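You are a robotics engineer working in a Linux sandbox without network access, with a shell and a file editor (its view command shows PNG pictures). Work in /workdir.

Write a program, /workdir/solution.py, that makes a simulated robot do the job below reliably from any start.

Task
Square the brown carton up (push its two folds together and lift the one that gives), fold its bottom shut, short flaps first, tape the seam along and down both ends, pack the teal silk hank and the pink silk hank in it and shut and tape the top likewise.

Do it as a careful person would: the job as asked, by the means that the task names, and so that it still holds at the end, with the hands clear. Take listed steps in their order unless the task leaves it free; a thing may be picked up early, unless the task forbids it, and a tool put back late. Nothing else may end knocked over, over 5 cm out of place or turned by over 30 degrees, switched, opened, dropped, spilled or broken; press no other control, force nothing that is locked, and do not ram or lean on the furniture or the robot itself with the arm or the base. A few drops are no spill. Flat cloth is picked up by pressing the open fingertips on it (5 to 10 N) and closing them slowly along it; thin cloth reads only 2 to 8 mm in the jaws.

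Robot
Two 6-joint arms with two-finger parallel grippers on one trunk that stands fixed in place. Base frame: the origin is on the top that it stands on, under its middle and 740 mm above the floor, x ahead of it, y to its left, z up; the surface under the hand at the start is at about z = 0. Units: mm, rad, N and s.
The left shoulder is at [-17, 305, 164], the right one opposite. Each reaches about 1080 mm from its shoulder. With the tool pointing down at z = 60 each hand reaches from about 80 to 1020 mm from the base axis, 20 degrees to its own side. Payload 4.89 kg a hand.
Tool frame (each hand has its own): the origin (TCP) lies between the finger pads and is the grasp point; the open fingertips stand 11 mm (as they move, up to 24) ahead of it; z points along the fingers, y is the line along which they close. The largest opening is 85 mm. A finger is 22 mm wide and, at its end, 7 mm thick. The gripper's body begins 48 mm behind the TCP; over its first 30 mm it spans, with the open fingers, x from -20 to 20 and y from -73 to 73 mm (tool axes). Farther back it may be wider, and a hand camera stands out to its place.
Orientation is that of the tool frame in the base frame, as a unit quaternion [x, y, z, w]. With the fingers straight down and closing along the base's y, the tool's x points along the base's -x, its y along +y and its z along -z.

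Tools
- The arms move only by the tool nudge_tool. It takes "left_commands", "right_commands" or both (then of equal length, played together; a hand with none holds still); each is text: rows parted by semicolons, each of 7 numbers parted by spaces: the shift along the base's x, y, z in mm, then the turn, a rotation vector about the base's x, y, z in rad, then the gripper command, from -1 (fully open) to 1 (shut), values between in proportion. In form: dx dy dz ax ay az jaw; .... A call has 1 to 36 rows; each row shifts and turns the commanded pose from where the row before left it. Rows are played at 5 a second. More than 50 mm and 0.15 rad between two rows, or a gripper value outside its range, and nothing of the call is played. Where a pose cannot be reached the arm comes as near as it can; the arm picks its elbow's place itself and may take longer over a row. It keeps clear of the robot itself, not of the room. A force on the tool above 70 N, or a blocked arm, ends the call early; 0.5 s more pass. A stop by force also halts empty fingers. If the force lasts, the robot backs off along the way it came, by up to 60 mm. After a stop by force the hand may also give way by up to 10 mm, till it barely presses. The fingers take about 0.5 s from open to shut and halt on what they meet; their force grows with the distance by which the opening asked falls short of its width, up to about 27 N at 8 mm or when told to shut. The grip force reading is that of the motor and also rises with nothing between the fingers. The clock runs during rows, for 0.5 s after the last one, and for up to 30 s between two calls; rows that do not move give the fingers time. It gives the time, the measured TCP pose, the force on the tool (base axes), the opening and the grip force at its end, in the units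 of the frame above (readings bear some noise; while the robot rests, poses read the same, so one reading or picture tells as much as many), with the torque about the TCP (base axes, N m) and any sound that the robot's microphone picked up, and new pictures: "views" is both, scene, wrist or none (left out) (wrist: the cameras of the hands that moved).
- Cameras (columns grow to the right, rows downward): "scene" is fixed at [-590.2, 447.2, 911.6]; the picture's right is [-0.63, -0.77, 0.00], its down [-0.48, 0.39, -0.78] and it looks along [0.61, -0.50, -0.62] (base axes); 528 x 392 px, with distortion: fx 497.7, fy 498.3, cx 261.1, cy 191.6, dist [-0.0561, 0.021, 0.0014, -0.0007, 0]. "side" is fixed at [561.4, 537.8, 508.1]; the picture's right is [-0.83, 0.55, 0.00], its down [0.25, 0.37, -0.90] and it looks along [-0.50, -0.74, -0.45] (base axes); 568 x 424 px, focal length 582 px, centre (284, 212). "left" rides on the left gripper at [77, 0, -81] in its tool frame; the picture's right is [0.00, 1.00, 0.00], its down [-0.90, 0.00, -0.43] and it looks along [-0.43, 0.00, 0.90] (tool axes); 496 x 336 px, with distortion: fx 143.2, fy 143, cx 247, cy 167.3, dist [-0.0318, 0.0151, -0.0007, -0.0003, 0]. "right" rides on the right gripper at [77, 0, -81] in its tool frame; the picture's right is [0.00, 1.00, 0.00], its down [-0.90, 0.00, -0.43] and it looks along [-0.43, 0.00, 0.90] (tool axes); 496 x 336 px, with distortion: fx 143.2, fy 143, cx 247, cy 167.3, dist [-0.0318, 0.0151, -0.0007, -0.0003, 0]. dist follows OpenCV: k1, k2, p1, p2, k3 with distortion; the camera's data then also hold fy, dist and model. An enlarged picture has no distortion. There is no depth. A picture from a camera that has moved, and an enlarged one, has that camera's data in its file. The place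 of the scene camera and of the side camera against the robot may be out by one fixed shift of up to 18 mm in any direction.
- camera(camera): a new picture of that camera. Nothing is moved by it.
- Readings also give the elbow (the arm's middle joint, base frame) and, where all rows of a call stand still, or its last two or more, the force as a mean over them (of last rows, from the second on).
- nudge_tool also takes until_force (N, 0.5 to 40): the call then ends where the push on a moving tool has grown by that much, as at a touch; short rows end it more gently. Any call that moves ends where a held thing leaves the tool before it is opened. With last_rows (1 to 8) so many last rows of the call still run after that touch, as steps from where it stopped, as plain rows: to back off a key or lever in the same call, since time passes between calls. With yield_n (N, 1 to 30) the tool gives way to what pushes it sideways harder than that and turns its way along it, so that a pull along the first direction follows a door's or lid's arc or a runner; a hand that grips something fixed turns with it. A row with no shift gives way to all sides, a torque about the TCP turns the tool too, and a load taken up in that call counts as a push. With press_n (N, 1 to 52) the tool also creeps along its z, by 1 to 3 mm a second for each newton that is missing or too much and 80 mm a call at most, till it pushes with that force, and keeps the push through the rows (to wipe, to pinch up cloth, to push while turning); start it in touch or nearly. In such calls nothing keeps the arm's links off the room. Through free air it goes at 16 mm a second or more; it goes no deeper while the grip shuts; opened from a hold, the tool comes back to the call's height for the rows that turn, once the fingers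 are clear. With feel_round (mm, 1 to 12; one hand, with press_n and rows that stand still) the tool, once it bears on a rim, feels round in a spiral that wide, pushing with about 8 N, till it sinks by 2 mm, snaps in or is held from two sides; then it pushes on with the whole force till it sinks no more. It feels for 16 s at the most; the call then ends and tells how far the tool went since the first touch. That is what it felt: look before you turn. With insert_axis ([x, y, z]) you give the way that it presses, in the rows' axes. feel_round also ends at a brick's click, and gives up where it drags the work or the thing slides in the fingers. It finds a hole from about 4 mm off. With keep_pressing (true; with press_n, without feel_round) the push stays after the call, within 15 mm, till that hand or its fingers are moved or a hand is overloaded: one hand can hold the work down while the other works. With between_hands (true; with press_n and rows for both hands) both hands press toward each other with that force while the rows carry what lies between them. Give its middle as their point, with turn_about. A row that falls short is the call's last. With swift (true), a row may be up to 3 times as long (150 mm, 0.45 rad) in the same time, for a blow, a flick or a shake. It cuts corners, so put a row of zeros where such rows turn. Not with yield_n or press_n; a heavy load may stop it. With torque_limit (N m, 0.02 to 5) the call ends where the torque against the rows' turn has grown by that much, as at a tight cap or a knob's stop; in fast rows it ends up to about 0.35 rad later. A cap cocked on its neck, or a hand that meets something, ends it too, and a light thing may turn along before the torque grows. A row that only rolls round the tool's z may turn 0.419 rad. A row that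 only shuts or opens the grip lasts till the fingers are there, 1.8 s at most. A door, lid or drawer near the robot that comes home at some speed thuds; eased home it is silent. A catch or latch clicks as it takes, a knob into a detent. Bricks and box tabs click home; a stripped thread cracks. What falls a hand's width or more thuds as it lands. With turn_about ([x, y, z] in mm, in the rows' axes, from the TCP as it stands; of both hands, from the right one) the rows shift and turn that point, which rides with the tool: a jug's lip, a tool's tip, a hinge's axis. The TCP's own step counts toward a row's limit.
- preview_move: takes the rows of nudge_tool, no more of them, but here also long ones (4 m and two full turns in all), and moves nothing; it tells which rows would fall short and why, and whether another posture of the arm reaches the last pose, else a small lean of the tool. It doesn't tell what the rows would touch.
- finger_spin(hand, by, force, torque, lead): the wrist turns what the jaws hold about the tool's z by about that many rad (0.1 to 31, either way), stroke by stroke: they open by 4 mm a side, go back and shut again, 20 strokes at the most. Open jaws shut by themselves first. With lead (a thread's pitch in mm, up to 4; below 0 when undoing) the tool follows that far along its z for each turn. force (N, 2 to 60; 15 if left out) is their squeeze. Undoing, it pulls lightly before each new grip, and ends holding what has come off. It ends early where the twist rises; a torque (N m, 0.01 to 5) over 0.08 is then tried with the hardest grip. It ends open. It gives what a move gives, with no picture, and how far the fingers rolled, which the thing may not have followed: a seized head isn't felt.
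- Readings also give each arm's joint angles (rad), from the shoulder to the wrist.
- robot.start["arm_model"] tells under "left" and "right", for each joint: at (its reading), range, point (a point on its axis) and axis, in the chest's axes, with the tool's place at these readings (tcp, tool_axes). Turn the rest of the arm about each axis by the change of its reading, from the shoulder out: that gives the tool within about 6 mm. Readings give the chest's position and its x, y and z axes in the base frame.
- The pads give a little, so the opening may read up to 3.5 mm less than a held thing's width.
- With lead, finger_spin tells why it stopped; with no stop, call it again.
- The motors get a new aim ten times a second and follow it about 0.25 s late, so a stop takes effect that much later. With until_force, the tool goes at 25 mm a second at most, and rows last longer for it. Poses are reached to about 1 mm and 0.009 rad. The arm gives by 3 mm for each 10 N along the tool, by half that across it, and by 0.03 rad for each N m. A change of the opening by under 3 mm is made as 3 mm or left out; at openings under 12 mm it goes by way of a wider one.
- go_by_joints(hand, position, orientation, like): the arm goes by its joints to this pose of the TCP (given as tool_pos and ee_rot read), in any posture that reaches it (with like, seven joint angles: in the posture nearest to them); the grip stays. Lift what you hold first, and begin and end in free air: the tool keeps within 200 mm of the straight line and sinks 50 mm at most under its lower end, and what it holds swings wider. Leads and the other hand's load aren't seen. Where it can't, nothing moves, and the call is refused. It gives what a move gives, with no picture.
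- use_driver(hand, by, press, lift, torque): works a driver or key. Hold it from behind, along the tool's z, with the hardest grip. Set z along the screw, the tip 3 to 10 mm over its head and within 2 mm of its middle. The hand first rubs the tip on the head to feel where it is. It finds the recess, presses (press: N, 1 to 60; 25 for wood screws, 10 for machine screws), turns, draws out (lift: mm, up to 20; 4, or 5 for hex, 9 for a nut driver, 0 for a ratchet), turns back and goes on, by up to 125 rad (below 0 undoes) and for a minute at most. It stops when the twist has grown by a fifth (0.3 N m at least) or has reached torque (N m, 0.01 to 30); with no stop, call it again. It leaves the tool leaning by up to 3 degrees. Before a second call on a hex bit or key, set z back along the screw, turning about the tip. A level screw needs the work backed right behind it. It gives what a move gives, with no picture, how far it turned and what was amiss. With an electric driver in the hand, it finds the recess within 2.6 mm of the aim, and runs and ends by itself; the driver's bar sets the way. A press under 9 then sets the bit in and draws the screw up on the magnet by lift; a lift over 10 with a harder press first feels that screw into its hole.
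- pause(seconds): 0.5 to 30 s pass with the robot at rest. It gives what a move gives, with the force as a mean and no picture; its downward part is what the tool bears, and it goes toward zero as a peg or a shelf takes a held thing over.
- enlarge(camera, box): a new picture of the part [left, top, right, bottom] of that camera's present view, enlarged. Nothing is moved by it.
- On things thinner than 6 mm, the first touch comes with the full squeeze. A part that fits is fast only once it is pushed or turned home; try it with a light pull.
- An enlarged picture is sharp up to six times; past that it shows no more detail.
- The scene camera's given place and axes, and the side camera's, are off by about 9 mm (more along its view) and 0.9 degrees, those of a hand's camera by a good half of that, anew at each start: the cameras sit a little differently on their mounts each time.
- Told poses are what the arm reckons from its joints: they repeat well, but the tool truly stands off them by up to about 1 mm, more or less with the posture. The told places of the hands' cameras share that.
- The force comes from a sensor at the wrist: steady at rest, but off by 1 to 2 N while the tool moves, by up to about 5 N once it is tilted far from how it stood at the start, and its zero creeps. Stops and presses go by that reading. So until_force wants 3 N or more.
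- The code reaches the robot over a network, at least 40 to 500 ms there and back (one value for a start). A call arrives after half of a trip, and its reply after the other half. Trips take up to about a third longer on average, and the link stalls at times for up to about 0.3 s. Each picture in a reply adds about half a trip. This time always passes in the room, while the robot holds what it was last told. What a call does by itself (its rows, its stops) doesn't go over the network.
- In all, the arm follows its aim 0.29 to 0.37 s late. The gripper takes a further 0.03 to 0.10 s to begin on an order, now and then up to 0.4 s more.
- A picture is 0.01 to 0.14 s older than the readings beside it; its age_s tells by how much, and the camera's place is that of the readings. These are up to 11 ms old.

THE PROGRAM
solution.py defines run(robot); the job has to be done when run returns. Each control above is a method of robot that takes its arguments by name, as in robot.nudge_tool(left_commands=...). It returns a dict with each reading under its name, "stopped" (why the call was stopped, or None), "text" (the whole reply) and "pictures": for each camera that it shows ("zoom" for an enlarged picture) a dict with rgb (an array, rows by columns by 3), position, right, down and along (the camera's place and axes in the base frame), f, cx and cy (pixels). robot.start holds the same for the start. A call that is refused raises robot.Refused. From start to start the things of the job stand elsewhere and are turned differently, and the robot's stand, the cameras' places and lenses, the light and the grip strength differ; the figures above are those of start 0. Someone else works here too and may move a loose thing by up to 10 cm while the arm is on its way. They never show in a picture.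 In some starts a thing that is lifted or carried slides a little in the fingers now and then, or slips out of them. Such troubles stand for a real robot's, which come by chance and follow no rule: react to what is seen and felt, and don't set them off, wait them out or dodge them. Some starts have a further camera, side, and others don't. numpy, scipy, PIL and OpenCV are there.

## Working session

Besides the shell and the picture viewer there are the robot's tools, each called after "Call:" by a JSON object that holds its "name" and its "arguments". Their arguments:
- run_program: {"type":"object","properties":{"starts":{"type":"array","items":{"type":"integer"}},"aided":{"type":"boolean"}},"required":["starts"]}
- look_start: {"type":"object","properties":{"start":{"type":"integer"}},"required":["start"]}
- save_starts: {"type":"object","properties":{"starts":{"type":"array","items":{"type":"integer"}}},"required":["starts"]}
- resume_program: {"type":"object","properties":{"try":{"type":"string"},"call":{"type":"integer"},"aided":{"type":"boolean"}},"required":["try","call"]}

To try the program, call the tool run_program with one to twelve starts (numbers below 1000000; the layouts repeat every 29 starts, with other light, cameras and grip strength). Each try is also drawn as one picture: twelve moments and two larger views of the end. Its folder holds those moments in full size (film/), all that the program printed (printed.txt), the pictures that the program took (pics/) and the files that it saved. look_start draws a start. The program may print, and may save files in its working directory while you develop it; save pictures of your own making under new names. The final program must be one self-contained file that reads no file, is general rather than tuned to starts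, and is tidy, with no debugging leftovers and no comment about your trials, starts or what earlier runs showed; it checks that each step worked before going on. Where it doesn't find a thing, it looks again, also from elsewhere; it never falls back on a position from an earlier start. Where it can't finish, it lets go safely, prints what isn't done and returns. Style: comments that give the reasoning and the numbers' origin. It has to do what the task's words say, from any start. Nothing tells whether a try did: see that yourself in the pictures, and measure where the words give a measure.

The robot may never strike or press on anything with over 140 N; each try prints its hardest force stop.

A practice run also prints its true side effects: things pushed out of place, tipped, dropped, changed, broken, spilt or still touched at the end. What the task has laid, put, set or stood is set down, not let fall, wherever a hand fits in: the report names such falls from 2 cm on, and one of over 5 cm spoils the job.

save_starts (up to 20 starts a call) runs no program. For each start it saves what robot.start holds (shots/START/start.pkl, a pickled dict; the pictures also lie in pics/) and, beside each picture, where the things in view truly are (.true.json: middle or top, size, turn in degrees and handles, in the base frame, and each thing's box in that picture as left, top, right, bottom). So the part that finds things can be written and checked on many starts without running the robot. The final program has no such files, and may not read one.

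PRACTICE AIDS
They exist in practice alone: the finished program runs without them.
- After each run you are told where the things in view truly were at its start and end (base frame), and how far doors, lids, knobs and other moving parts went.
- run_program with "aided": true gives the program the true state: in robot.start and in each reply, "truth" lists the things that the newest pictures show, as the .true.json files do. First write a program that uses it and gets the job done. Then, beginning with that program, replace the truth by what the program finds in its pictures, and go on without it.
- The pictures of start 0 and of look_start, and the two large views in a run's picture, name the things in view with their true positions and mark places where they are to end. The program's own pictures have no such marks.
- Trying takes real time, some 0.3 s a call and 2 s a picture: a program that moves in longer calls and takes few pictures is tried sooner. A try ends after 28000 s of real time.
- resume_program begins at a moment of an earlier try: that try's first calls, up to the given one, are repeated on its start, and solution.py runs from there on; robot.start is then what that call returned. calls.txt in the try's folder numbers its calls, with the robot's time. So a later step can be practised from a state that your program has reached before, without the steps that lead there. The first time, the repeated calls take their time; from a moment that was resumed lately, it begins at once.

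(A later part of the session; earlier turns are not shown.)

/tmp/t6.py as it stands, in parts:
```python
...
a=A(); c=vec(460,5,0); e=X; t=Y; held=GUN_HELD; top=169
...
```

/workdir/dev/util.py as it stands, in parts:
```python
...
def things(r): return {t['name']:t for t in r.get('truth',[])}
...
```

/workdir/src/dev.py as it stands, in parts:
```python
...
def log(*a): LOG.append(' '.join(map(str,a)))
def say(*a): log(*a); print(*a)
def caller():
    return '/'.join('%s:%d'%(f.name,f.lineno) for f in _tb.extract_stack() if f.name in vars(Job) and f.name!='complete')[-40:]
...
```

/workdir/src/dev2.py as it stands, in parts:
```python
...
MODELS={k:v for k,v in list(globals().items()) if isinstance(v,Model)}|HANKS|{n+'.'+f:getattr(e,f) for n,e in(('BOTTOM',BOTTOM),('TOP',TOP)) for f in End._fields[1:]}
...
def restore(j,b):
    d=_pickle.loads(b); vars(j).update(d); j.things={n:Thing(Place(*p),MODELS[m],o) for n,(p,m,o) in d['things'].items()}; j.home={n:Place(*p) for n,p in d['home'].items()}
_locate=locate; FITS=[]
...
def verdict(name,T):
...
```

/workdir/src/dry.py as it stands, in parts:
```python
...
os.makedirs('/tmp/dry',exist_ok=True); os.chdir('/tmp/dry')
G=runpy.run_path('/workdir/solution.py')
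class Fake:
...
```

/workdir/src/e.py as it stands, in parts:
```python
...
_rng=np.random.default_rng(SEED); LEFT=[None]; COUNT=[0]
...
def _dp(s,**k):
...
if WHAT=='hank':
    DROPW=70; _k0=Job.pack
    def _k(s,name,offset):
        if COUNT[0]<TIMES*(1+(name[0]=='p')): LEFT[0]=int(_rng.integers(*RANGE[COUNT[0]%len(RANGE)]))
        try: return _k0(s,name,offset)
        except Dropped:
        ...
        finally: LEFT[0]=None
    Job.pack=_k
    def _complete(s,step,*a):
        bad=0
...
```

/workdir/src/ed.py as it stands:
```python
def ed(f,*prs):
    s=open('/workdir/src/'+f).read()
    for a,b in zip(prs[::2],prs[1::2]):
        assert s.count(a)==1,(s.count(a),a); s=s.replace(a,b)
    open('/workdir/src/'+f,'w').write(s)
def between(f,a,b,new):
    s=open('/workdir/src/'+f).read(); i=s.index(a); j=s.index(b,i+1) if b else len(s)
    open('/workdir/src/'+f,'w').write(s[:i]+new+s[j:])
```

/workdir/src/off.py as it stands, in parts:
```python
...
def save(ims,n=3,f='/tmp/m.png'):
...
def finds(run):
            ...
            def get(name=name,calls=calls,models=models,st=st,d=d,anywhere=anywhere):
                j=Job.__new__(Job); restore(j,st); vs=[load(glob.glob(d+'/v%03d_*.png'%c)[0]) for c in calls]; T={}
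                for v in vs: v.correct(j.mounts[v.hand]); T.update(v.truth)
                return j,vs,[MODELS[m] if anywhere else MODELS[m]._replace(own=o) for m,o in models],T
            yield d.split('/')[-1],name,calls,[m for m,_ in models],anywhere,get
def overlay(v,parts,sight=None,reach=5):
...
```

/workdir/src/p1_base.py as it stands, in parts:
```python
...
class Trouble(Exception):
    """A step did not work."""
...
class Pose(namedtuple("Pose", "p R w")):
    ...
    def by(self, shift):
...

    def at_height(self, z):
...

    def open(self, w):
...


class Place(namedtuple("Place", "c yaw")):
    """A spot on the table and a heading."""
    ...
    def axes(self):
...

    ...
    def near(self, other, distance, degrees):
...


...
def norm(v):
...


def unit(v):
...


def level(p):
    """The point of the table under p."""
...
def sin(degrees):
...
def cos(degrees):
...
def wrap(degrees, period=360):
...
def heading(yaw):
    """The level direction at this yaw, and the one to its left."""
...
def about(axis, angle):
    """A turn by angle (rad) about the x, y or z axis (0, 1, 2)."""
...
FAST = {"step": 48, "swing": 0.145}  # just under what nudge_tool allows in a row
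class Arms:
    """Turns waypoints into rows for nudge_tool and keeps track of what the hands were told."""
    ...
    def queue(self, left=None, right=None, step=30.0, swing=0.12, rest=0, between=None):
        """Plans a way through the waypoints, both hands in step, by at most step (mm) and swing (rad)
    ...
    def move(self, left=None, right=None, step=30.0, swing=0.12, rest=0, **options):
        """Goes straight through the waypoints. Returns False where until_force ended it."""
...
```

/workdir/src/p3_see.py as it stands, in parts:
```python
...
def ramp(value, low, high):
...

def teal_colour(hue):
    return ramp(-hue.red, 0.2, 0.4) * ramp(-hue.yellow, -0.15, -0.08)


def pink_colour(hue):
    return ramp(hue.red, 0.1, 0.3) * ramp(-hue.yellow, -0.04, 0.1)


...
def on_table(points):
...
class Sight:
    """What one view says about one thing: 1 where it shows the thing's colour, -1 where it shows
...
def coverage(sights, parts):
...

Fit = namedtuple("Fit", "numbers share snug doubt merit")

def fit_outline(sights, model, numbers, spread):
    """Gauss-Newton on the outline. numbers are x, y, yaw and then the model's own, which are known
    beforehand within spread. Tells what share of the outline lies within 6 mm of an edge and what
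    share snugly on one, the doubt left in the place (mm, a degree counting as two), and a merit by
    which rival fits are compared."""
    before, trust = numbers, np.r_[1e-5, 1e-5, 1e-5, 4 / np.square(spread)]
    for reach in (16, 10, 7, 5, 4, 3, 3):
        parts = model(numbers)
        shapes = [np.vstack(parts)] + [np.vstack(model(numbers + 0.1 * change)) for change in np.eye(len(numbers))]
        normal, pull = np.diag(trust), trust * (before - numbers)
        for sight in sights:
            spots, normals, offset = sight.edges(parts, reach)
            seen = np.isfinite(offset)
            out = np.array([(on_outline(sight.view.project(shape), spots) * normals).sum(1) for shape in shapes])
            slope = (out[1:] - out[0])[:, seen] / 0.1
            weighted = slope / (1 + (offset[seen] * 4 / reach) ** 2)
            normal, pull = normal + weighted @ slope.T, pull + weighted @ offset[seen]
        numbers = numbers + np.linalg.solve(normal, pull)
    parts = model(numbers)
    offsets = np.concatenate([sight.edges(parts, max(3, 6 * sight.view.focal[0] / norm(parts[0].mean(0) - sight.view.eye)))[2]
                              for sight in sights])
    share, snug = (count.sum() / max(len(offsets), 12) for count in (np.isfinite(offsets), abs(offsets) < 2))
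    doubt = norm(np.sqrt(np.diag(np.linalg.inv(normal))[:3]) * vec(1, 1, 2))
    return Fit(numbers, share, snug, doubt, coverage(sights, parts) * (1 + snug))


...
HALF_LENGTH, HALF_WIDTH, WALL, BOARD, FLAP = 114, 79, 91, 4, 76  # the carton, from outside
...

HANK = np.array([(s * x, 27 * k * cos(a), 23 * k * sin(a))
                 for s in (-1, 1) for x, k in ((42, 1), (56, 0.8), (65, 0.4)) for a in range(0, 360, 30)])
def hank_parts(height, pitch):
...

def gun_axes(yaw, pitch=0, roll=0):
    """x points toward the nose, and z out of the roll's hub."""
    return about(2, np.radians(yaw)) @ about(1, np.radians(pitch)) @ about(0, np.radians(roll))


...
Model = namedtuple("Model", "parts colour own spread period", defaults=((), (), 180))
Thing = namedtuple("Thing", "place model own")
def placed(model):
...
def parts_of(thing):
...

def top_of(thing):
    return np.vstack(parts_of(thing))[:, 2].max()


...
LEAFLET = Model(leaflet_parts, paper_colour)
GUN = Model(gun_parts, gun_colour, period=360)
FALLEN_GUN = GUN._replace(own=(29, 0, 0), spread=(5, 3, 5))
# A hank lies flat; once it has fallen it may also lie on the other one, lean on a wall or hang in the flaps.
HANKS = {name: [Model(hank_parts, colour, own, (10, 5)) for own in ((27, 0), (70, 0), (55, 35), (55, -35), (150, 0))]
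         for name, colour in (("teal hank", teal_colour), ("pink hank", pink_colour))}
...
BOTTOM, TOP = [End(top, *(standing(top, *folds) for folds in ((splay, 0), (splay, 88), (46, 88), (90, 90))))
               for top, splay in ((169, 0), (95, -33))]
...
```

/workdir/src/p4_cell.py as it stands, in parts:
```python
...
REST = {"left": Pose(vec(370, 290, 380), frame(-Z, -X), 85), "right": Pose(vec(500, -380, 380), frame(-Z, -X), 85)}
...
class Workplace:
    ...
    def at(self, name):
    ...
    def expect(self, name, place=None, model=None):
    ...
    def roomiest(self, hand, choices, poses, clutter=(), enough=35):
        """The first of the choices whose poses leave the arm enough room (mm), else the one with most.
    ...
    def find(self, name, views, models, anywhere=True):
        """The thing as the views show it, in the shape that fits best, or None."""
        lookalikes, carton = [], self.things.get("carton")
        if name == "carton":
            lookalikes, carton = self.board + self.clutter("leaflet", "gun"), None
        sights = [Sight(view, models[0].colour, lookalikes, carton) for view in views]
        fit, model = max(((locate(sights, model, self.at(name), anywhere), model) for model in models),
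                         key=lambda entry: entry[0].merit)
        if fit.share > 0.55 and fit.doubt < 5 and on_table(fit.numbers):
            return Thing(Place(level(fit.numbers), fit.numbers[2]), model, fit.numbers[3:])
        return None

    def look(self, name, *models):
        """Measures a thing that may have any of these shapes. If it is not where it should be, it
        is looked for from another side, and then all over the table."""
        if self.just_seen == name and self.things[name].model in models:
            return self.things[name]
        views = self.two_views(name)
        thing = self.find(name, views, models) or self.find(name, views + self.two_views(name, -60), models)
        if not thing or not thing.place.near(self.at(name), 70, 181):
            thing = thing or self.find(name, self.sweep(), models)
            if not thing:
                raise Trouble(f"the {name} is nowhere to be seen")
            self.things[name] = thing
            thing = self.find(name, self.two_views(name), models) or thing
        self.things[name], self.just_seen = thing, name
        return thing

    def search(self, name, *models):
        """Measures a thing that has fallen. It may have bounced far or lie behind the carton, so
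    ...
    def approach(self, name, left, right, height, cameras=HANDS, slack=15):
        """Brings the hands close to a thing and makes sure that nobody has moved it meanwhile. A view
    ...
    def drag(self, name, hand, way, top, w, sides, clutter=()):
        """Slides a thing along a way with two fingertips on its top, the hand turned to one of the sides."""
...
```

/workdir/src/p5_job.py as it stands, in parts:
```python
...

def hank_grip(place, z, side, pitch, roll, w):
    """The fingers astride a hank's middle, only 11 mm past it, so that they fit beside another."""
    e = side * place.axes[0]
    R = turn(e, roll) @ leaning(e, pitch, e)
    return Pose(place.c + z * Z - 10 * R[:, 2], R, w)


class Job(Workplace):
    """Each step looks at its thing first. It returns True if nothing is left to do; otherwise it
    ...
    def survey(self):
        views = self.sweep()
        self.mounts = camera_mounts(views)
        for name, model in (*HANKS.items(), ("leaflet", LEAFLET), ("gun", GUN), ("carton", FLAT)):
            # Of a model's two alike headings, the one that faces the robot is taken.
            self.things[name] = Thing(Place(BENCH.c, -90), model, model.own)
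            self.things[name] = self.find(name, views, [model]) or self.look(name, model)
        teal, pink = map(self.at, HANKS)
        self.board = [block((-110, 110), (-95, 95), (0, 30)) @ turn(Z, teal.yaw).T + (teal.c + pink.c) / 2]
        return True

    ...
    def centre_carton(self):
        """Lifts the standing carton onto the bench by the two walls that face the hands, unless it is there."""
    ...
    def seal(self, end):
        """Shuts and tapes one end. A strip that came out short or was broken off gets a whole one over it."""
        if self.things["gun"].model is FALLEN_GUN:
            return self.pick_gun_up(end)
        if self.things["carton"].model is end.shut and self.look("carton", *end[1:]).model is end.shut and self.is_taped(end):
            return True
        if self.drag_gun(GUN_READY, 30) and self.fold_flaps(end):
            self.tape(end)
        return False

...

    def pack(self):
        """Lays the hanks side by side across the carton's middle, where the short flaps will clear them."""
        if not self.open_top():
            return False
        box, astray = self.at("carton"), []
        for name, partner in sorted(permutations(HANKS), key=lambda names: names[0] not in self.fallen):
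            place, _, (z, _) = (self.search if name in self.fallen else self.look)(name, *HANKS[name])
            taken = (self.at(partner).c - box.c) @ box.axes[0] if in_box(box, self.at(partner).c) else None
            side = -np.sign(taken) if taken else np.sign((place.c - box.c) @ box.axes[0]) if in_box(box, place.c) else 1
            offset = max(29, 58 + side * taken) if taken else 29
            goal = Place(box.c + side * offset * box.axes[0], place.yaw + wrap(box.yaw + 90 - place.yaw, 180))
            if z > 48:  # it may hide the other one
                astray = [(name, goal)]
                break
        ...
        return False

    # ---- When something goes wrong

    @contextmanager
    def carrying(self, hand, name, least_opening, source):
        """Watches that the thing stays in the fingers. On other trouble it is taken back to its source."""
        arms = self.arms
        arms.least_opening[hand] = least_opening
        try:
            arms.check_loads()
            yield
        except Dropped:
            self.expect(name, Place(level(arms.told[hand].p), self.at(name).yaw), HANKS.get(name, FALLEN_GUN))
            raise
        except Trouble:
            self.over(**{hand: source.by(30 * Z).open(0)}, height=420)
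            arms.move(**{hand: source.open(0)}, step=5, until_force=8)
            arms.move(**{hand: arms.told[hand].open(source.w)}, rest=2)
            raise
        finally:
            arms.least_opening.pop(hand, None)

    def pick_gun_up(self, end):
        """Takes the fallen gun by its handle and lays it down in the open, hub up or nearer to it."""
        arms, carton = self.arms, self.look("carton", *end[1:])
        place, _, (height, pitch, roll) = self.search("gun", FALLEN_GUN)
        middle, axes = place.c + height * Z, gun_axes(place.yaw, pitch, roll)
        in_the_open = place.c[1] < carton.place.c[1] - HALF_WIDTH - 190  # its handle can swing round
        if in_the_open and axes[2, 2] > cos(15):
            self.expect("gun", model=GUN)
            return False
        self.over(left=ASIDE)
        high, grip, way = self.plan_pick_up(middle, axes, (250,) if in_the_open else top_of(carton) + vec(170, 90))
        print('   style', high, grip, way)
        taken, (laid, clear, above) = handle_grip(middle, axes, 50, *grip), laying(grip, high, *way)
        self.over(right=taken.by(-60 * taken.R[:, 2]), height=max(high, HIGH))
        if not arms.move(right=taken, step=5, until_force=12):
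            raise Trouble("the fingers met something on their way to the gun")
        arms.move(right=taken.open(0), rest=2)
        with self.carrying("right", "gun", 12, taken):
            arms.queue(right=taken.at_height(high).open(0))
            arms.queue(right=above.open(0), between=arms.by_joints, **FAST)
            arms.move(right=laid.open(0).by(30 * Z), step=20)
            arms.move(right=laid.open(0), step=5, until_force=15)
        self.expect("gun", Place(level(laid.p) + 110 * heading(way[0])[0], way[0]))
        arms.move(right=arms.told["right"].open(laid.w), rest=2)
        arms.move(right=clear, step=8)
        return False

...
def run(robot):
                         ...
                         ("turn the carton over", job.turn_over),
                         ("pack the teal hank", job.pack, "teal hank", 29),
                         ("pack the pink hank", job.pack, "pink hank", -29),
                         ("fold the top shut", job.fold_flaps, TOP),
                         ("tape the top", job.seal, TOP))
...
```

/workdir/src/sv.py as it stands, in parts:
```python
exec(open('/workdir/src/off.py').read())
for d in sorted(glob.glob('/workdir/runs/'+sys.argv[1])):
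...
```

```bash
cd /workdir/src; python3 - <<'E'
from ed import *
between('p5_job.py','''    def pack(self):''','''    # ---- When something goes wrong''','''    def pack(self):
        """Lays the hanks side by side across the carton's middle, where the short flaps will clear them."""
        box = self.look("carton", TOP.open).place
        if not self.centre_carton():
            return False
        for name in sorted(HANKS, key=lambda name: name not in self.fallen):
            hank = self.search(name, *HANKS[name]) if name in self.fallen else self.look(name, HANKS[name][0])
            if hank.own[0] > 48:  # it lies on something, and may hide the other hank
                return self.lay_hank(name)
        for name in sorted(HANKS, key=lambda name: min(norm(self.at(name).c - box.c), HALF_LENGTH)):
            if not self.at(name).near(self.slot(name), 12, 8):
                return self.lay_hank(name)
        return True

    def slot(self, name):
        """Where a hank belongs: in the carton's far half, unless the other one is there."""
        box, yaw = self.at("carton"), self.at(name).yaw
        along, across = box.axes @ (self.at(partner(name)).c - box.c)
        offset = -29 if 0 < along < HALF_LENGTH and abs(across) < HALF_WIDTH else 29
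        return Place(box.c + offset * box.axes[0], yaw + wrap(box.yaw + 90 - yaw, 180))

    def lay_hank(self, name):
        arms, box, goal = self.arms, self.at("carton"), self.slot(name)
        place, _, (z, _) = self.things[name]
        clutter = hollow(self.things["carton"]) + self.clutter("leaflet", partner(name))
        styles = [(side, pitch, roll) for roll in (0, 12, -12, 24, -24) for pitch in (10, 18, 3) for side in (1, -1)]
        try:
            style = self.roomiest("left", styles, lambda style: [hank_grip(place, z + rise, *style, 72) for rise in (0, 50, 100, 210)],
                                  clutter)
        except Trouble:  # no finger fits beside it
            free = goal if norm(place.c - box.c) < 100 else Place(place.c + 70 * unit(place.c - box.c), place.yaw)
            self.drag(name, "left", [place, free], z + 20, 30, (0, 180, 90, 270), clutter)
            return False
        side = self.roomiest("left", (1, -1), lambda side: [hank_grip(goal, height, side, style[1], 0, 48) for height in (27, 240)])
        self.approach(name, hank_grip(place, z + 80, *style, 72), REST["right"], 250, ["left"], 6)
        lying = hank_grip(place, z, *style, 72)
        if not arms.move(lying, step=5, until_force=15) and arms.told["left"].p[2] > lying.p[2] + 8:
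            raise Trouble(f"the fingers met something on their way to the {name}")
        arms.move(arms.told["left"].open(0), rest=1)
        with self.carrying("left", name, 20, lying):
            arms.queue(hank_grip(place, 215, *style, 0), **FAST)  # 25 mm over the flaps
            arms.queue(hank_grip(goal, 215, side, style[1], 0, 0), rest=1, between=arms.by_joints, **FAST)
            arms.move(hank_grip(goal, 110, side, style[1], 0, 0))
            arms.move(hank_grip(goal, 28, side, style[1], 0, 0), step=5, until_force=15)
        self.fallen.discard(name)
        self.expect(name, goal, HANKS[name][0])
        arms.move(arms.told["left"].open(55).by(2 * unit(goal.c - box.c)), rest=2)
        arms.move(arms.told["left"].at_height(250), step=20)
        return False

''')
ed('p5_job.py','''            self.expect(name, Place(level(arms.told[hand].p), self.at(name).yaw), HANKS.get(name, FALLEN_GUN))
''','''            self.fallen.add(name)
            self.expect(name, Place(level(arms.told[hand].p), self.at(name).yaw))
''','''if self.things["gun"].model is FALLEN_GUN:''','''if "gun" in self.fallen:''',
'''            self.expect("gun", model=GUN)
''','''            self.fallen.discard("gun")
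            self.expect("gun", model=GUN)
''','''                         ("pack the teal hank", job.pack, "teal hank", 29),
                         ("pack the pink hank", job.pack, "pink hank", -29),
''','''                         ("pack the hanks", job.pack),
''','''(*HANKS.items(), ("leaflet", LEAFLET)''','''(*((name, HANKS[name][0]) for name in HANKS), ("leaflet", LEAFLET)''',
'''def hank_grip(''','''def partner(hank):
    return next(name for name in HANKS if name != hank)


def hank_grip(''','''        along, across = box.axes @ (self.at(partner(name)).c - box.c)
        offset = -29 if 0 < along < HALF_LENGTH and abs(across) < HALF_WIDTH else 29''','''        beyond, aside = box.axes @ (self.at(partner(name)).c - box.c)
        offset = -29 if 0 < beyond < HALF_LENGTH and abs(aside) < HALF_WIDTH else 29''')
ed('p3_see.py','''def top_of(thing):''','''def hollow(carton):
    """The open carton's flaps and four walls as convex parts."""
    box, *flaps = parts_of(carton)
    ends = box.reshape(2, 2, 2, 3)
    return flaps + [np.vstack([*wall, *(wall + 0.02 * (opposite - wall))])
                    for pair in (ends, ends.swapaxes(0, 1)) for wall, opposite in (pair, pair[::-1])]


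def top_of(thing):''')
ed('p4_cell.py','''            if not thing:
                raise Trouble(f"the {name} is nowhere to be seen")
            self.things[name] = thing
            thing = self''','''            if not thing:
                self.fallen.add(name)  # so that it is searched for in any posture
                raise Trouble(f"the {name} is nowhere to be seen")
            self.things[name] = thing
            thing = self''')
ed('dev2.py',"|HANKS|","|{n+(' %d'%i if i else ''):m for n,ms in HANKS.items() for i,m in enumerate(ms)}|",
"j.things={n:Thing(Place(*p),MODELS[m],o) for","j.things={n:Thing(Place(*p),MODELS[m],np.r_[o,0] if 'hank' in n and len(o)==1 else o) for")
ed('drop.py',"""    DROPW=70; _k0=Job.pack
    def _k(s,name,offset):
        if COUNT[0]<TIMES*(1+(name[0]=='p')): LEFT[0]=int(_rng.integers(*RANGE[COUNT[0]%len(RANGE)]))
        try: return _k0(s,name,offset)""","""    DROPW=70; _k0=Job.lay_hank
    _d0=Job.drag
    def _d(s,*a): say('   DRAG'); _d0(s,*a)
    Job.drag=_d
    def _k(s,name):
        if COUNT[0]<TIMES*(1+(name[0]=='p')): LEFT[0]=int(_rng.integers(*RANGE[COUNT[0]%len(RANGE)]))
        say('   lay#%d'%SPY.calls,name[0],(s.at(name).c-s.at('carton').c)[:2].round(),round(s.at(name).yaw),s.things[name].own)
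        try: return _k0(s,name)""","    Job.pack=_k\n","    Job.lay_hank=_k\n")
E
echo > e.py; ./mk; time ./drall;  (echo "STOP=7; SEED=3; WHAT='hank'; TIMES=5; CHEAT=False; RANGE=[(4,8),(7,10),(9,13)]"; cat drop.py) > e.py; ./mk 061_start4 232
```

```text
0 wall -117 0.0
0 wall -108.79557674096337 0.0
0 wall -100.59115348192674 0.0
0 wall 121 0.0
0 wall 116.67705098312484 0.0
0 wall 112.35410196624969 0.0
1 wall -117 0.0
1 wall -108.79557674096337 0.0
1 wall -100.59115348192674 0.0
1 wall 121 0.0
1 wall 116.67705098312484 0.0
1 wall 112.35410196624969 0.0
3 wall -117 0.0
3 wall -108.79557674096337 0.0
3 wall -100.59115348192674 0.0
3 wall 121 0.0
3 wall 116.67705098312484 0.0
3 wall 112.35410196624969 0.0
2 wall -117 0.0
2 wall -108.79557674096337 0.0
2 wall -100.59115348192674 0.0
2 wall 121 0.0
2 wall 116.67705098312484 0.0
2 wall 112.35410196624969 0.0
4 wall -117 0.0
4 wall -108.79557674096337 0.0
4 wall -100.59115348192674 0.0
4 wall 121 0.0
4 wall 116.67705098312484 0.0
4 wall 112.35410196624969 0.0
5 wall -117 0.0
5 wall -108.79557674096337 0.0
5 wall -100.59115348192674 0.0
5 wall 121 0.0
5 wall 116.67705098312484 0.0
5 wall 112.35410196624969 0.0
6 wall -117 0.0
6 wall -108.79557674096337 0.0
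6 wall -100.59115348192674 0.0
6 wall 121 0.0
6 wall 116.67705098312484 0.0
6 wall 112.35410196624969 0.0
7 wall -117 0.0
7 wall -108.79557674096337 0.0
7 wall -100.59115348192674 0.0
7 wall 121 0.0
7 wall 116.67705098312484 0.0
7 wall 112.35410196624969 0.0
8 wall -117 0.0
8 wall -108.79557674096337 0.0
8 wall -100.59115348192674 0.0
8 wall 121 0.0
8 wall 116.67705098312484 0.0
8 wall 112.35410196624969 0.0
9 wall -117 0.0
9 wall -108.79557674096337 0.0
9 wall -100.59115348192674 0.0
9 wall 121 0.0
9 wall 116.67705098312484 0.0
9 wall 112.35410196624969 0.0
10 wall -117 0.0
10 wall -108.79557674096337 0.0
10 wall -100.59115348192674 0.0
10 wall 121 0.0
10 wall 116.67705098312484 0.0
10 wall 112.35410196624969 0.0
11 wall -117 0.0
11 wall -108.79557674096337 0.0
11 wall -100.59115348192674 0.0
11 wall 121 0.0
11 wall 116.67705098312484 0.0
11 wall 112.35410196624969 0.0
12 wall -117 0.0
12 wall -108.79557674096337 0.0
12 wall -100.59115348192674 0.0
12 wall 121 0.0
12 wall 116.67705098312484 0.0
12 wall 112.35410196624969 0.0
13 wall -117 0.0
13 wall -108.79557674096337 0.0
13 wall -100.59115348192674 0.0
13 wall 121 0.0
13 wall 116.67705098312484 0.0
13 wall 112.35410196624969 0.0
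15 wall -117 0.0
15 wall -108.79557674096337 0.0
15 wall -100.59115348192674 0.0
15 wall 121 0.0
15 wall 116.67705098312484 0.0
15 wall 112.35410196624969 0.0
14 wall -117 0.0
14 wall -108.79557674096337 0.0
14 wall -100.59115348192674 0.0
14 wall 121 0.0
14 wall 116.67705098312484 0.0
14 wall 112.35410196624969 0.0
16 wall -117 0.0
16 wall -108.79557674096337 0.0
16 wall -100.59115348192674 0.0
16 wall 121 0.0
16 wall 116.67705098312484 0.0
16 wall 112.35410196624969 0.0
17 wall -117 0.0
17 wall -108.79557674096337 0.0
17 wall -100.59115348192674 0.0
17 wall 121 0.0
17 wall 116.67705098312484 0.0
17 wall 112.35410196624969 0.0
18 wall -117 0.0
18 wall -108.79557674096337 0.0
18 wall -100.59115348192674 0.0
18 wall 121 0.0
18 wall 116.67705098312484 0.0
18 wall 112.35410196624969 0.0
19 wall -117 0.0
19 wall -108.79557674096337 0.0
19 wall -100.59115348192674 0.0
19 wall 121 0.0
19 wall 116.67705098312484 0.0
19 wall 112.35410196624969 0.0
20 wall -117 0.0
20 wall -108.79557674096337 0.0
20 wall -100.59115348192674 0.0
20 wall 121 0.0
20 wall 116.67705098312484 0.0
20 wall 112.35410196624969 0.0
21 wall -117 0.0
21 wall -108.79557674096337 0.0
21 wall -100.59115348192674 0.0
21 wall 121 0.0
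21 wall 116.67705098312484 0.0
21 wall 112.35410196624969 0.0
22 wall -117 0.0
22 wall -108.79557674096337 0.0
22 wall -100.59115348192674 0.0
22 wall 121 0.0
22 wall 116.67705098312484 0.0
22 wall 112.35410196624969 0.0
23 wall -117 0.0
23 wall -108.79557674096337 0.0
23 wall -100.59115348192674 0.0
23 wall 121 0.0
23 wall 116.67705098312484 0.0
23 wall 112.35410196624969 0.0
24 wall -117 0.0
24 wall -108.79557674096337 0.0
24 wall -100.59115348192674 0.0
24 wall 121 0.0
24 wall 116.67705098312484 0.0
24 wall 112.35410196624969 0.0
25 wall -117 0.0
25 wall -108.79557674096337 0.0
25 wall -100.59115348192674 0.0
25 wall 121 0.0
25 wall 116.67705098312484 0.0
25 wall 112.35410196624969 0.0
26 wall -117 0.0
26 wall -108.79557674096337 0.0
26 wall -100.59115348192674 0.0
26 wall 121 0.0
26 wall 116.67705098312484 0.0
26 wall 112.35410196624969 0.0
27 wall -117 0.0
27 wall -108.79557674096337 0.0
27 wall -100.59115348192674 0.0
27 wall 121 0.0
27 wall 116.67705098312484 0.0
27 wall 112.35410196624969 0.0
28 wall -117 0.0
28 wall -108.79557674096337 0.0
28 wall -100.59115348192674 0.0
28 wall 121 0.0
28 wall 116.67705098312484 0.0
28 wall 112.35410196624969 0.0
real	3m46.256s
user	6m43.052s
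sys	0m29.888s
```

```bash
cd /workdir/src; python3 - <<'E'
from ed import *
ed('dev.py',"def say(*a): log(*a); print(*a)\n","""import builtins as _b
def say(*a): log(*a); print(*a)
def print(*a): (log if str(a[0]).strip().startswith(('vivid','wall','taped')) else _b.print)(*a)
""")
E
sed -i 's/| head -6"/| head -4" | head -30/' drall; sed -i "s#runpy.run_path('/workdir/solution.py')#runpy.run_path(os.environ.get('SOL','/workdir/solution.py'))#" dry.py
cp e.py /tmp/e.py; echo > e.py; ./mk; cp ../solution.py /tmp/dry_sol.py; (SOL=/tmp/dry_sol.py nohup ./drall > /tmp/drall.txt 2>&1 &) ; cp /tmp/e.py e.py; ./mk 061_start4 232
```

```text
(no output)
```

Call:
{"name": "resume_program", "arguments": {"try": "061_start4", "call": 232, "aided": true}}

```text
start 4: the program ran to its end; ended at 874 s after 249 calls; force stops 0; side effects: post hank0 was dropped, not set down; picture: runs/068_start4/film.png
truly, at the start (base frame, mm): brown carton middle [168.0, -131.0, 2.0], turned -111.0 degrees; teal silk hank middle [232.0, 165.0, 27.0], turned -63.0 degrees; brown carton inside top [131.0, -117.0, 79.0], turned -111.0 degrees; pink silk hank middle [156.0, 126.0, 27.0], turned -63.0 degrees; carton leaflet middle [503.0, -190.0, 133.0], turned -106.0 degrees; blue towel middle [290.0, 366.0, 26.0], its own corners [[234.0, 280.0, 9.0], [267.0, 335.0, 1.0], [325.0, 450.0, 1.0], [230.0, 330.0, 14.0]], 16% lying open; brown carton back top flap middle [192.0, -301.0, 11.0], turned to 0.0 degrees (shut 90.0, open 0.0); brown carton front top flap middle [246.0, -161.0, 2.0], turned to 0.0 degrees (shut 90.0, open 0.0); brown carton left top flap middle [255.0, -127.0, 8.0], turned to 0.0 degrees (shut 90.0, open 0.0)
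truly, at the end (base frame, mm): brown carton middle [461.0, -74.0, 47.0], turned 180.0 degrees; teal silk hank middle [483.0, 0.0, 30.0], turned -53.0 degrees; brown carton inside top [462.0, 3.0, 8.0], turned 180.0 degrees; pink silk hank middle [151.0, 126.0, 27.0], turned -67.0 degrees; brown carton back top flap middle [461.0, 98.0, 127.0], turned to -28.5 degrees (shut 90.0, open 0.0); red tape gun middle [497.0, -421.0, 29.0], turned -70.0 degrees; blue towel middle [290.0, 369.0, 22.0], its own corners [[233.0, 279.0, 9.0], [267.0, 335.0, 1.0], [324.0, 448.0, 1.0], [227.0, 344.0, 1.0]], 18% lying open; brown carton right top flap middle [349.0, 3.0, 127.0], turned to -0.4 degrees (shut 90.0, open 0.0); brown carton front top flap middle [461.0, -92.0, 127.0], turned to -27.9 degrees (shut 90.0, open 0.0); carton leaflet middle [623.0, 326.0, 133.0], turned -90.0 degrees; brown carton back wall middle [461.0, 80.0, 47.0], turned to 90.5 degrees (shut 90.0, open 0.0); brown carton left top flap middle [573.0, 3.0, 127.0], turned to 0.3 degrees (shut 90.0, open 0.0); brown carton right wall middle [349.0, 3.0, 47.0], turned to 89.5 degrees (shut 90.0, open 0.0); order board middle [194.0, 145.0, 3.0], turned -153.0 degrees
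truly, parts that move: brown carton back top flap turns from 90 (shut) to 0 (open) degrees: 0 at the start, -30.7 to 0 on the way, -28.5 at the end; brown carton front top flap turns from 90 (shut) to 0 (open) degrees: 0 at the start, -33.6 to 0 on the way, -27.9 at the end; brown carton left top flap turns from 90 (shut) to 0 (open) degrees: 0 at the start, 0 to 0.3 on the way, 0.3 at the end; brown carton right top flap turns from 90 (shut) to 0 (open) degrees: 0 at the start, -0.4 to 0 on the way, -0.4 at the end; brown carton right wall turns from 90 (shut) to 0 (open) degrees: 89.5 at the start, 89.5 to 89.5 on the way, 89.5 at the end; brown carton back wall turns from 90 (shut) to 0 (open) degrees: 90.5 at the start, 90.5 to 90.5 on the way, 90.5 at the end; brown carton left wall turns from 90 (shut) to 0 (open) degrees: 89.5 at the start, 89.5 to 89.5 on the way, 89.5 at the end; brown carton right bottom flap turns from 90 (shut) to 0 (open) degrees: 89.9 at the start, 89.9 to 89.9 on the way, 89.9 at the end
```

```bash
cd /workdir/src; ./show | grep -v -e thud -e '^--'; cat /tmp/drall.txt
```

```text
== runs/068_start4
6#232
   lay#252 t [-226.  161.] -63 [29.3  0.6]
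  DROP at [295. 117. 235.]
   lay#284 t [-178.  129.] -26 [31.2 -2.3]
  DROP at [355.  88. 239.]
   lay#316 t [-189.   47.] 26 [20.2 -0.8]
  DROP at [432.   3. 234.]
   lay#347 t [ -2. -17.] 121 [25.2 -0.2]
  DROP at [461. -11. 223.]
  look#366 NONE teal hank [-60, -900, 41, 150, 0] err[-543.0, -900.0, -86.3] s0.00/0.00 d774.6 
  look#384 NONE teal hank [-60, -900, 41, 150, 0] err[-543.0, -900.0, -86.3] s0.00/0.00 d774.6 
  TROUBLE#384 Trouble('the teal hank is nowhere to be seen') [('pack', 1668)]
  look#397 NONE teal hank [-60, -900, 41, 150, 0] err[-543.0, -900.0, -86.3] s0.00/0.00 d774.6 
  look#415 NONE teal hank [-60, -900, 41, 150, 0] err[-543.0, -900.0, -86.3] s0.00/0.00 d774.6 
  TROUBLE#415 Trouble('the teal hank is nowhere to be seen') [('pack', 1668)]
  look#428 NONE teal hank [-60, -900, 41, 150, 0] err[-543.0, -900.0, -86.3] s0.00/0.00 d774.6 
  look#446 NONE teal hank [-60, -900, 41, 150, 0] err[-543.0, -900.0, -86.3] s0.00/0.00 d774.6 
  TROUBLE#446 Trouble('the teal hank is nowhere to be seen') [('pack', 1668)]
  look#459 NONE teal hank [-60, -900, 41, 150, 0] err[-543.0, -900.0, -86.3] s0.00/0.00 d774.6 
  look#477 NONE teal hank [-60, -900, 41, 150, 0] err[-543.0, -900.0, -86.3] s0.00/0.00 d774.6 
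  TROUBLE#477 Trouble('the teal hank is nowhere to be seen') [('pack', 1668)]
Could not pack the hanks: the teal hank is nowhere to be seen. Not done: pack the hanks, fold the top shut, tape the top
Not done: put the leaflet back, as the unfinished carton is in its way.
END 480 874s btf=-28 Ftf=-28
08:45:33
24 !! [two_views, go_and_see, over] {rightpost: (6, ([ 222., -545.,  371.]))}
```

```bash
cd /workdir/src; cat > vw.py <<'E'
exec(open('/workdir/src/off.py').read())
for d,name,calls,ms,anywhere,get in finds(sys.argv[1]):
    if calls[-1]==int(sys.argv[2]):
        j,vs,models,T=get(); FITS.clear(); r=j.find(name,vs,models,anywhere); print(verdict(name,T)[0]); print([(f.numbers.round().tolist(),round(f.share,2),round(f.merit)) for f,m in FITS])
        f,m=max(FITS,key=lambda e:e[0].merit); vs=vs[:4]; S=[Sight(v,models[0].colour) for v in vs]
        k=float(sys.argv[3]) if len(sys.argv)>3 else .7
        save([cv2.resize(i,None,fx=k,fy=k,interpolation=cv2.INTER_AREA) for i in [overlay(v,placed(m)(f.numbers),s) for v,s in zip(vs,S)]+[np.dstack([(s.score*127+128).astype(np.uint8)]*3) for s in S]],len(vs))
E
python3 vw.py 068_start4 366
```

```text
teal hank [485, 2, 125, 23, 2] err[1.8, 2.2, -2.1] s0.81/0.37 d3.1 
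[([485.0, 2.0, 125.0, 23.0, 2.0], np.float64(0.81), -167), ([485.0, 2.0, 125.0, 23.0, 2.0], np.float64(0.81), -167), ([485.0, 2.0, 125.0, 23.0, 2.0], np.float64(0.81), -167), ([485.0, 2.0, 125.0, 23.0, 2.0], np.float64(0.81), -167), ([485.0, 2.0, 125.0, 23.0, 2.0], np.float64(0.81), -167)]
```

View /tmp/m.png

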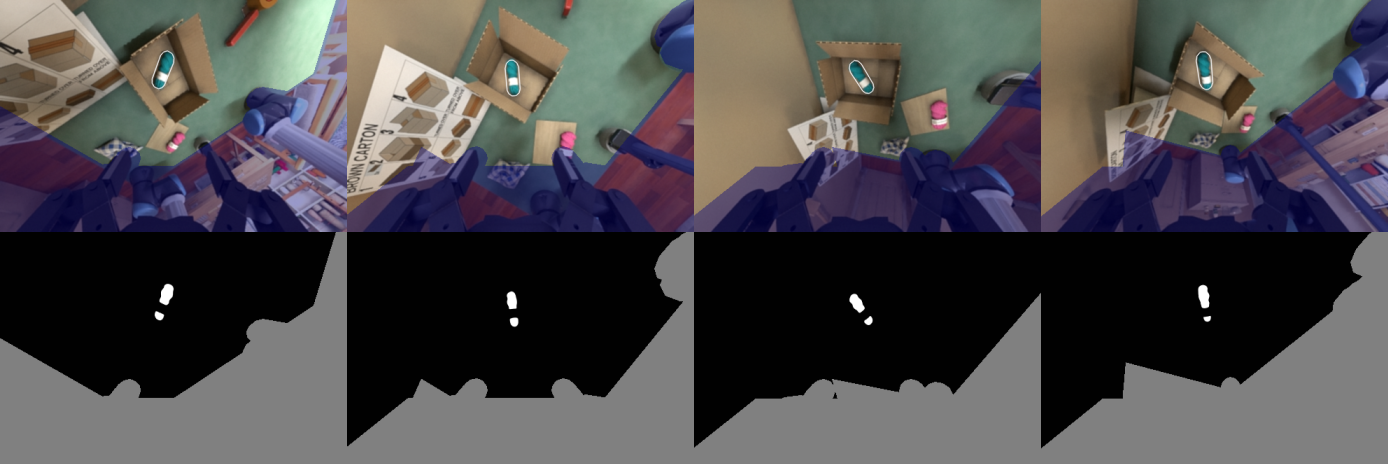

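```bash
cd /workdir/src; python3 - <<'E'
from ed import *
between('p3_see.py','HANK = np.array','def gun_axes','''def hank_parts(height, pitch, flatness):
    """130 long and oval: 54 by 42 where it lies flat, and the other way round on its edge."""
    corners = np.array([(s * x, (24 + flatness) * k * cos(a), (24 - flatness) * k * sin(a))
                        for s in (-1, 1) for x, k in ((42, 1), (56, 0.8), (65, 0.4)) for a in range(0, 360, 30)])
    return [corners @ about(1, np.radians(pitch)).T + height * Z]


''')
ed('p3_see.py','Model(hank_parts, colour, own, (10, 5)) for own in ((27, 0), (70, 0), (55, 35), (55, -35), (150, 0))]',
'Model(hank_parts, colour, (*lie, 1), (10, 5, 2)) for lie in ((27, 0), (70, 0), (55, 35), (55, -35), (150, 0))]',
'''def teal_colour(hue):
    return ramp(-hue.red, 0.2, 0.4) * ramp(-hue.yellow, -0.15, -0.08)
''','''# A quarter of a hank is its white band, so other colours count less against it.
def teal_colour(hue):
    return 0.25 + 0.75 * ramp(-hue.red, 0.2, 0.4) * ramp(-hue.yellow, -0.15, -0.08)
''','    return ramp(hue.red, 0.1, 0.3) * ramp(-hue.yellow','    return 0.25 + 0.75 * ramp(hue.red, 0.1, 0.3) * ramp(-hue.yellow',
'"numbers share snug doubt merit"','"numbers share snug doubt merit"',
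'''    return Fit(numbers, share, snug, doubt, coverage(sights, parts) * (1 + snug))''',
'''    believable = share > 0.55 and doubt < 5 and on_table(numbers)
    return Fit(numbers, share, snug, doubt, (believable, coverage(sights, parts) * (1 + snug)))''',
'''    which rival fits are compared."""''','''    which rival fits are compared: first whether it is believable at all, and then what it covers."""''')
ed('p4_cell.py','if fit.share > 0.55 and fit.doubt < 5 and on_table(fit.numbers):','if fit.merit[0]:')
ed('p5_job.py','place, _, (z, _) = self.things[name]','place, _, (z, _, _) = self.things[name]',
'if not self.at(name).near(self.slot(name), 12, 8):','if name in self.fallen or not self.at(name).near(self.slot(name), 12, 8):',
'''        in_the_open = place.c[1] < carton.place.c[1] - HALF_WIDTH - 190  # its handle can swing round
        if in_the_open and axes[2, 2] > cos(15):
            self.fallen.discard("gun")
            self.expect("gun", model=GUN)
            return False
''','''        in_the_open = place.c[1] < carton.place.c[1] - HALF_WIDTH - 190  # its handle can swing round
''','''        self.expect("gun", Place(level(laid.p) + 110 * heading(way[0])[0], way[0]))
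''','''        self.expect("gun", Place(level(laid.p) + 110 * heading(way[0])[0], way[0]), GUN)
        if abs(way[2]) < 45:
            self.fallen.discard("gun")
''')
ed('dev2.py',"np.r_[o,0] if 'hank' in n and len(o)==1 else o","np.r_[o,0,0][:3] if 'hank' in n else o")
ed('off.py',"MODELS[m]._replace(own=o)","MODELS[m]._replace(own=np.r_[o,0,0][:3] if 'hank' in m else o)")
ed('vw.py','round(f.merit)','round(f.merit[1])')
E
python3 replay.py 068_start4 'teal hank' | head -14;  python3 replay.py 061_start4 'pink hank' | head -12
```

```text
('teal', False) 4 share 0.75 0.79 max doubt,err,yaw,time [0.96 2.05 0.99 0.07] missed moves 1 16
('teal', True) 1 share 0.79 0.79 max doubt,err,yaw,time [0.48 0.48 0.11 0.51] missed moves 0 0
('pink', False) 2 share 0.82 0.82 max doubt,err,yaw,time [0.64 1.47 1.23 0.06] missed moves 0 8
('pink', True) 7 share 0.8 0.83 max doubt,err,yaw,time [1.32 1.79 0.86 1.25] missed moves 0 0
```

```bash
cd /workdir/src; cat replay.py; python3 vw.py 068_start4 366 | head -1; python3 vw.py 068_start4 384 | head -1; (echo "STOP=7; SEED=3; WHAT='hank'; TIMES=5; CHEAT=False; RANGE=[(7,10),(9,13),(5,9)]"; cat drop.py) > e.py; ./mk 061_start4 232
```

```text
exec(open('/workdir/src/off.py').read())
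from collections import defaultdict
S=defaultdict(list); N=defaultdict(list); rng=np.random.default_rng(0)
for d,name,calls,ms,anywhere,get in finds(sys.argv[1]):
    if len(calls)>2 and calls[0]>10 or len(sys.argv)>2 and sys.argv[2] not in name: continue
    j,vs,models,T=get(); FITS.clear(); t=time.time(); r=j.find(name,vs,models,anywhere); text,f,err=verdict(name,T)
    key=(text.split()[0],anywhere); S[key].append((f.share,f.doubt,abs(err[:2]).max(),abs(err[2]),time.time()-t))
    if r is None or abs(err).max()>6: print(d,calls[-2:],anywhere,'NONE' if r is None else '',text)
    if not anywhere:
        p=j.at(name)
        for k in range(4):
            q=Place(p.c+rng.uniform(30,90)*heading(rng.uniform(0,360))[0],p.yaw+rng.uniform(-5,5)); j.expect(name,q); FITS.clear(); r=j.find(name,vs,models,False)
            N[key].append(bool(r and r.place.near(q,15,6)))
for k,v in sorted(S.items()): v=np.array(v); print(k,len(v),'share',v[:,0].min().round(2),np.median(v[:,0]).round(2),'max doubt,err,yaw,time',v[:,1:].max(0),'missed moves',sum(N[k]),len(N[k]))
teal hank [484, 2, 126, 27, 2, -4] err[1.2, 1.7, -0.5] s0.80/0.71 d1.6 
teal hank [485, 1, 126, 30, 2, -5] err[1.5, 0.6, -0.6] s0.78/0.76 d1.1 
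```

Call:
{"name": "resume_program", "arguments": {"try": "061_start4", "call": 232, "aided": true}}

```text
start 4: the program ran to its end; ended at 1178 s after 412 calls; force stops 0; side effects: none; picture: runs/069_start4/film.png
truly, at the start (base frame, mm): brown carton middle [168.0, -131.0, 2.0], turned -111.0 degrees; teal silk hank middle [232.0, 165.0, 27.0], turned -63.0 degrees; brown carton inside top [131.0, -117.0, 79.0], turned -111.0 degrees; pink silk hank middle [156.0, 126.0, 27.0], turned -63.0 degrees; carton leaflet middle [503.0, -190.0, 133.0], turned -106.0 degrees; blue towel middle [290.0, 366.0, 26.0], its own corners [[234.0, 280.0, 9.0], [267.0, 335.0, 1.0], [325.0, 450.0, 1.0], [230.0, 330.0, 14.0]], 16% lying open; brown carton back top flap middle [192.0, -301.0, 11.0], turned to 0.0 degrees (shut 90.0, open 0.0); brown carton front top flap middle [246.0, -161.0, 2.0], turned to 0.0 degrees (shut 90.0, open 0.0); brown carton left top flap middle [255.0, -127.0, 8.0], turned to 0.0 degrees (shut 90.0, open 0.0)
truly, at the end (base frame, mm): brown carton middle [469.0, -74.0, 47.0], turned -180.0 degrees; teal silk hank middle [499.0, 2.0, 28.0], turned -89.0 degrees; brown carton inside top [469.0, 3.0, 8.0], turned -180.0 degrees; pink silk hank middle [442.0, 4.0, 27.0], turned -90.0 degrees; brown carton back top flap middle [467.0, 98.0, 127.0], turned to -27.6 degrees (shut 90.0, open 0.0); red tape gun middle [497.0, -421.0, 29.0], turned -70.0 degrees; blue towel middle [290.0, 369.0, 22.0], its own corners [[233.0, 279.0, 9.0], [267.0, 335.0, 1.0], [324.0, 448.0, 1.0], [227.0, 344.0, 1.0]], 18% lying open; brown carton right top flap middle [355.0, 2.0, 127.0], turned to -1.4 degrees (shut 90.0, open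 0.0); brown carton front top flap middle [469.0, -91.0, 127.0], turned to -27.8 degrees (shut 90.0, open 0.0); carton leaflet middle [623.0, 326.0, 133.0], turned -90.0 degrees; brown carton back wall middle [467.0, 80.0, 47.0], turned to 90.5 degrees (shut 90.0, open 0.0); brown carton left top flap middle [580.0, 4.0, 127.0], turned to 0.3 degrees (shut 90.0, open 0.0); brown carton right wall middle [356.0, 3.0, 47.0], turned to 89.5 degrees (shut 90.0, open 0.0); order board middle [194.0, 145.0, 3.0], turned -153.0 degrees
truly, parts that move: brown carton back top flap turns from 90 (shut) to 0 (open) degrees: 0 at the start, -30.7 to 0 on the way, -27.6 at the end; brown carton front top flap turns from 90 (shut) to 0 (open) degrees: 0 at the start, -33.6 to 0 on the way, -27.8 at the end; brown carton left top flap turns from 90 (shut) to 0 (open) degrees: 0 at the start, 0 to 0.3 on the way, 0.3 at the end; brown carton right top flap turns from 90 (shut) to 0 (open) degrees: 0 at the start, -1.9 to 1.2 on the way, -1.4 at the end; brown carton right wall turns from 90 (shut) to 0 (open) degrees: 89.5 at the start, 89.5 to 89.5 on the way, 89.5 at the end; brown carton back wall turns from 90 (shut) to 0 (open) degrees: 90.5 at the start, 90.5 to 90.5 on the way, 90.5 at the end; brown carton left wall turns from 90 (shut) to 0 (open) degrees: 89.5 at the start, 89.5 to 89.5 on the way, 89.5 at the end; brown carton right bottom flap turns from 90 (shut) to 0 (open) degrees: 89.9 at the start, 89.8 to 89.9 on the way, 89.8 at the end
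```

```bash
cd /workdir/src; ./show | grep -v -e thud -e '^--'
```

```text
== runs/069_start4
6#232
   lay#252 t [-225.  161.] -63 [29.6  1.6  3.4]
  DROP at [321.  99. 237.]
   lay#283 t [-117.  175.] -41 [23.  -1.5  3.7]
  DROP at [423. 115. 237.]
   lay#314 t [-50. 261.] -8 [22.2 -0.1  0.3]
  DROP at [441. 227. 227.]
   lay#345 t [-47. 265.] -8 [23.4 -0.6  0.2]
  DROP at [471. 170. 229.]
   lay#376 t [-10. 206.] 18 [21.1  0.4  0.1]
  DROP at [495.  75. 235.]
   lay#408 t [-30. 212.] -43 [27.1 -0.6  0.4]
   lay#427 t [10. -1.] -91 [29.4 -3.2  2.9]
   lay#446 p [-314.  124.] -63 [28.9  1.4  3.3]
  DROP at [235.  71. 233.]
   lay#476 p [-256.   80.] -26 [30.3 -1.3  3.4]
  DROP at [251.  60. 232.]
   lay#506 p [-231.   60.] 15 [28.7 -0.8  3.5]
  DROP at [442.   0. 225.]
   lay#536 p [-61.   4.] 79 [33.7  0.2  2.5]
  TROUBLE#540 Trouble('the fingers met something on their way to the pink hank') [('pack', 1674), ('lay_hank', 1700)]
   lay#564 p [-60.   4.] 80 [32.7 -0.8  2.4]
  DROP at [415.   8. 220.]
   lay#594 p [-61.   6.] 68 [34.7  0.1  3.2]
  DROP at [413.  12. 218.]
   lay#624 p [-57.   7.] 47 [37.2  1.1  1.7]
END 643 1178s btf=-28 Ftf=-28
09:02:08
```

```bash
cd /workdir/src; python3 - <<'E'
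from ed import *
ed('p5_job.py','''        except Trouble:  # no finger fits beside it
            free = goal if norm(place.c - box.c) < 100 else Place(place.c + 70 * unit(place.c - box.c), place.yaw)
''','''        except Trouble:  # no finger fits beside it: slide it to the middle of its half of the carton, or away from the carton
            out = place.c - box.c
            free = Place(2 * goal.c - box.c, goal.yaw) if norm(out) < 100 else Place(place.c + 70 * unit(out), place.yaw)
''')
E
(echo "STOP=7; SEED=5; WHAT='hank'; TIMES=3; CHEAT=False; RANGE=[(9,13)]"; cat drop.py; cat <<'E'
_s0=Job.slot; OFFS=[72,-70,29,-29,-72,-20]
def _s(s,name):
    g=_s0(s,name); b=s.at('carton')
    return Place(b.c+OFFS[COUNT[0]]*b.axes[0],g.yaw) if LEFT[0] else g
Job.slot=_s
def _dp2(s,**k):
    if LEFT[0] and s.least_opening:
        n=3 if abs(OFFS[COUNT[0]])>50 else 0
        s.rows=s.rows[:len(s.rows)-n]; s.rows+=s.rows[-1:]*3; LEFT[0]=len(s.rows)-1
    return _dp(s,**k)
Arms.play=_dp2
E
) > e.py; ./mk 061_start4 232
```

```text
(no output)
```

Call:
{"name": "resume_program", "arguments": {"try": "061_start4", "call": 232, "aided": true}}

```text
start 4: the program ran to its end; ended at 887 s after 257 calls; force stops 0; side effects: none; picture: runs/070_start4/film.png
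truly, at the start (base frame, mm): brown carton middle [168.0, -131.0, 2.0], turned -111.0 degrees; teal silk hank middle [232.0, 165.0, 27.0], turned -63.0 degrees; brown carton inside top [131.0, -117.0, 79.0], turned -111.0 degrees; pink silk hank middle [156.0, 126.0, 27.0], turned -63.0 degrees; carton leaflet middle [503.0, -190.0, 133.0], turned -106.0 degrees; blue towel middle [290.0, 366.0, 26.0], its own corners [[234.0, 280.0, 9.0], [267.0, 335.0, 1.0], [325.0, 450.0, 1.0], [230.0, 330.0, 14.0]], 16% lying open; brown carton back top flap middle [192.0, -301.0, 11.0], turned to 0.0 degrees (shut 90.0, open 0.0); brown carton front top flap middle [246.0, -161.0, 2.0], turned to 0.0 degrees (shut 90.0, open 0.0); brown carton left top flap middle [255.0, -127.0, 8.0], turned to 0.0 degrees (shut 90.0, open 0.0)
truly, at the end (base frame, mm): brown carton middle [459.0, -73.0, 47.0], turned 180.0 degrees; teal silk hank middle [486.0, 4.0, 27.0], turned 90.0 degrees; brown carton inside top [459.0, 4.0, 8.0], turned 180.0 degrees; pink silk hank middle [433.0, 3.0, 27.0], turned 90.0 degrees; brown carton back top flap middle [458.0, 98.0, 127.0], turned to -27.3 degrees (shut 90.0, open 0.0); red tape gun middle [497.0, -421.0, 29.0], turned -70.0 degrees; blue towel middle [290.0, 369.0, 22.0], its own corners [[233.0, 279.0, 9.0], [267.0, 335.0, 1.0], [324.0, 448.0, 1.0], [227.0, 344.0, 1.0]], 18% lying open; brown carton right top flap middle [347.0, 4.0, 127.0], turned to 0.0 degrees (shut 90.0, open 0.0); brown carton front top flap middle [459.0, -91.0, 127.0], turned to -27.7 degrees (shut 90.0, open 0.0); carton leaflet middle [623.0, 326.0, 133.0], turned -90.0 degrees; brown carton back wall middle [458.0, 81.0, 47.0], turned to 90.5 degrees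 (shut 90.0, open 0.0); brown carton left top flap middle [570.0, 4.0, 127.0], turned to 0.3 degrees (shut 90.0, open 0.0); brown carton right wall middle [347.0, 4.0, 47.0], turned to 89.5 degrees (shut 90.0, open 0.0); order board middle [194.0, 146.0, 3.0], turned -153.0 degrees
truly, parts that move: brown carton back top flap turns from 90 (shut) to 0 (open) degrees: 0 at the start, -30.7 to 0 on the way, -27.3 at the end; brown carton front top flap turns from 90 (shut) to 0 (open) degrees: 0 at the start, -33.6 to 0 on the way, -27.7 at the end; brown carton left top flap turns from 90 (shut) to 0 (open) degrees: 0 at the start, 0 to 0.3 on the way, 0.3 at the end; brown carton right top flap turns from 90 (shut) to 0 (open) degrees: 0 at the start, 0 to 0 on the way, 0 at the end; brown carton right wall turns from 90 (shut) to 0 (open) degrees: 89.5 at the start, 89.5 to 89.5 on the way, 89.5 at the end; brown carton back wall turns from 90 (shut) to 0 (open) degrees: 90.5 at the start, 90.5 to 90.5 on the way, 90.5 at the end; brown carton left wall turns from 90 (shut) to 0 (open) degrees: 89.5 at the start, 89.5 to 89.5 on the way, 89.5 at the end; brown carton right bottom flap turns from 90 (shut) to 0 (open) degrees: 89.9 at the start, 89.8 to 89.9 on the way, 89.8 at the end
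```

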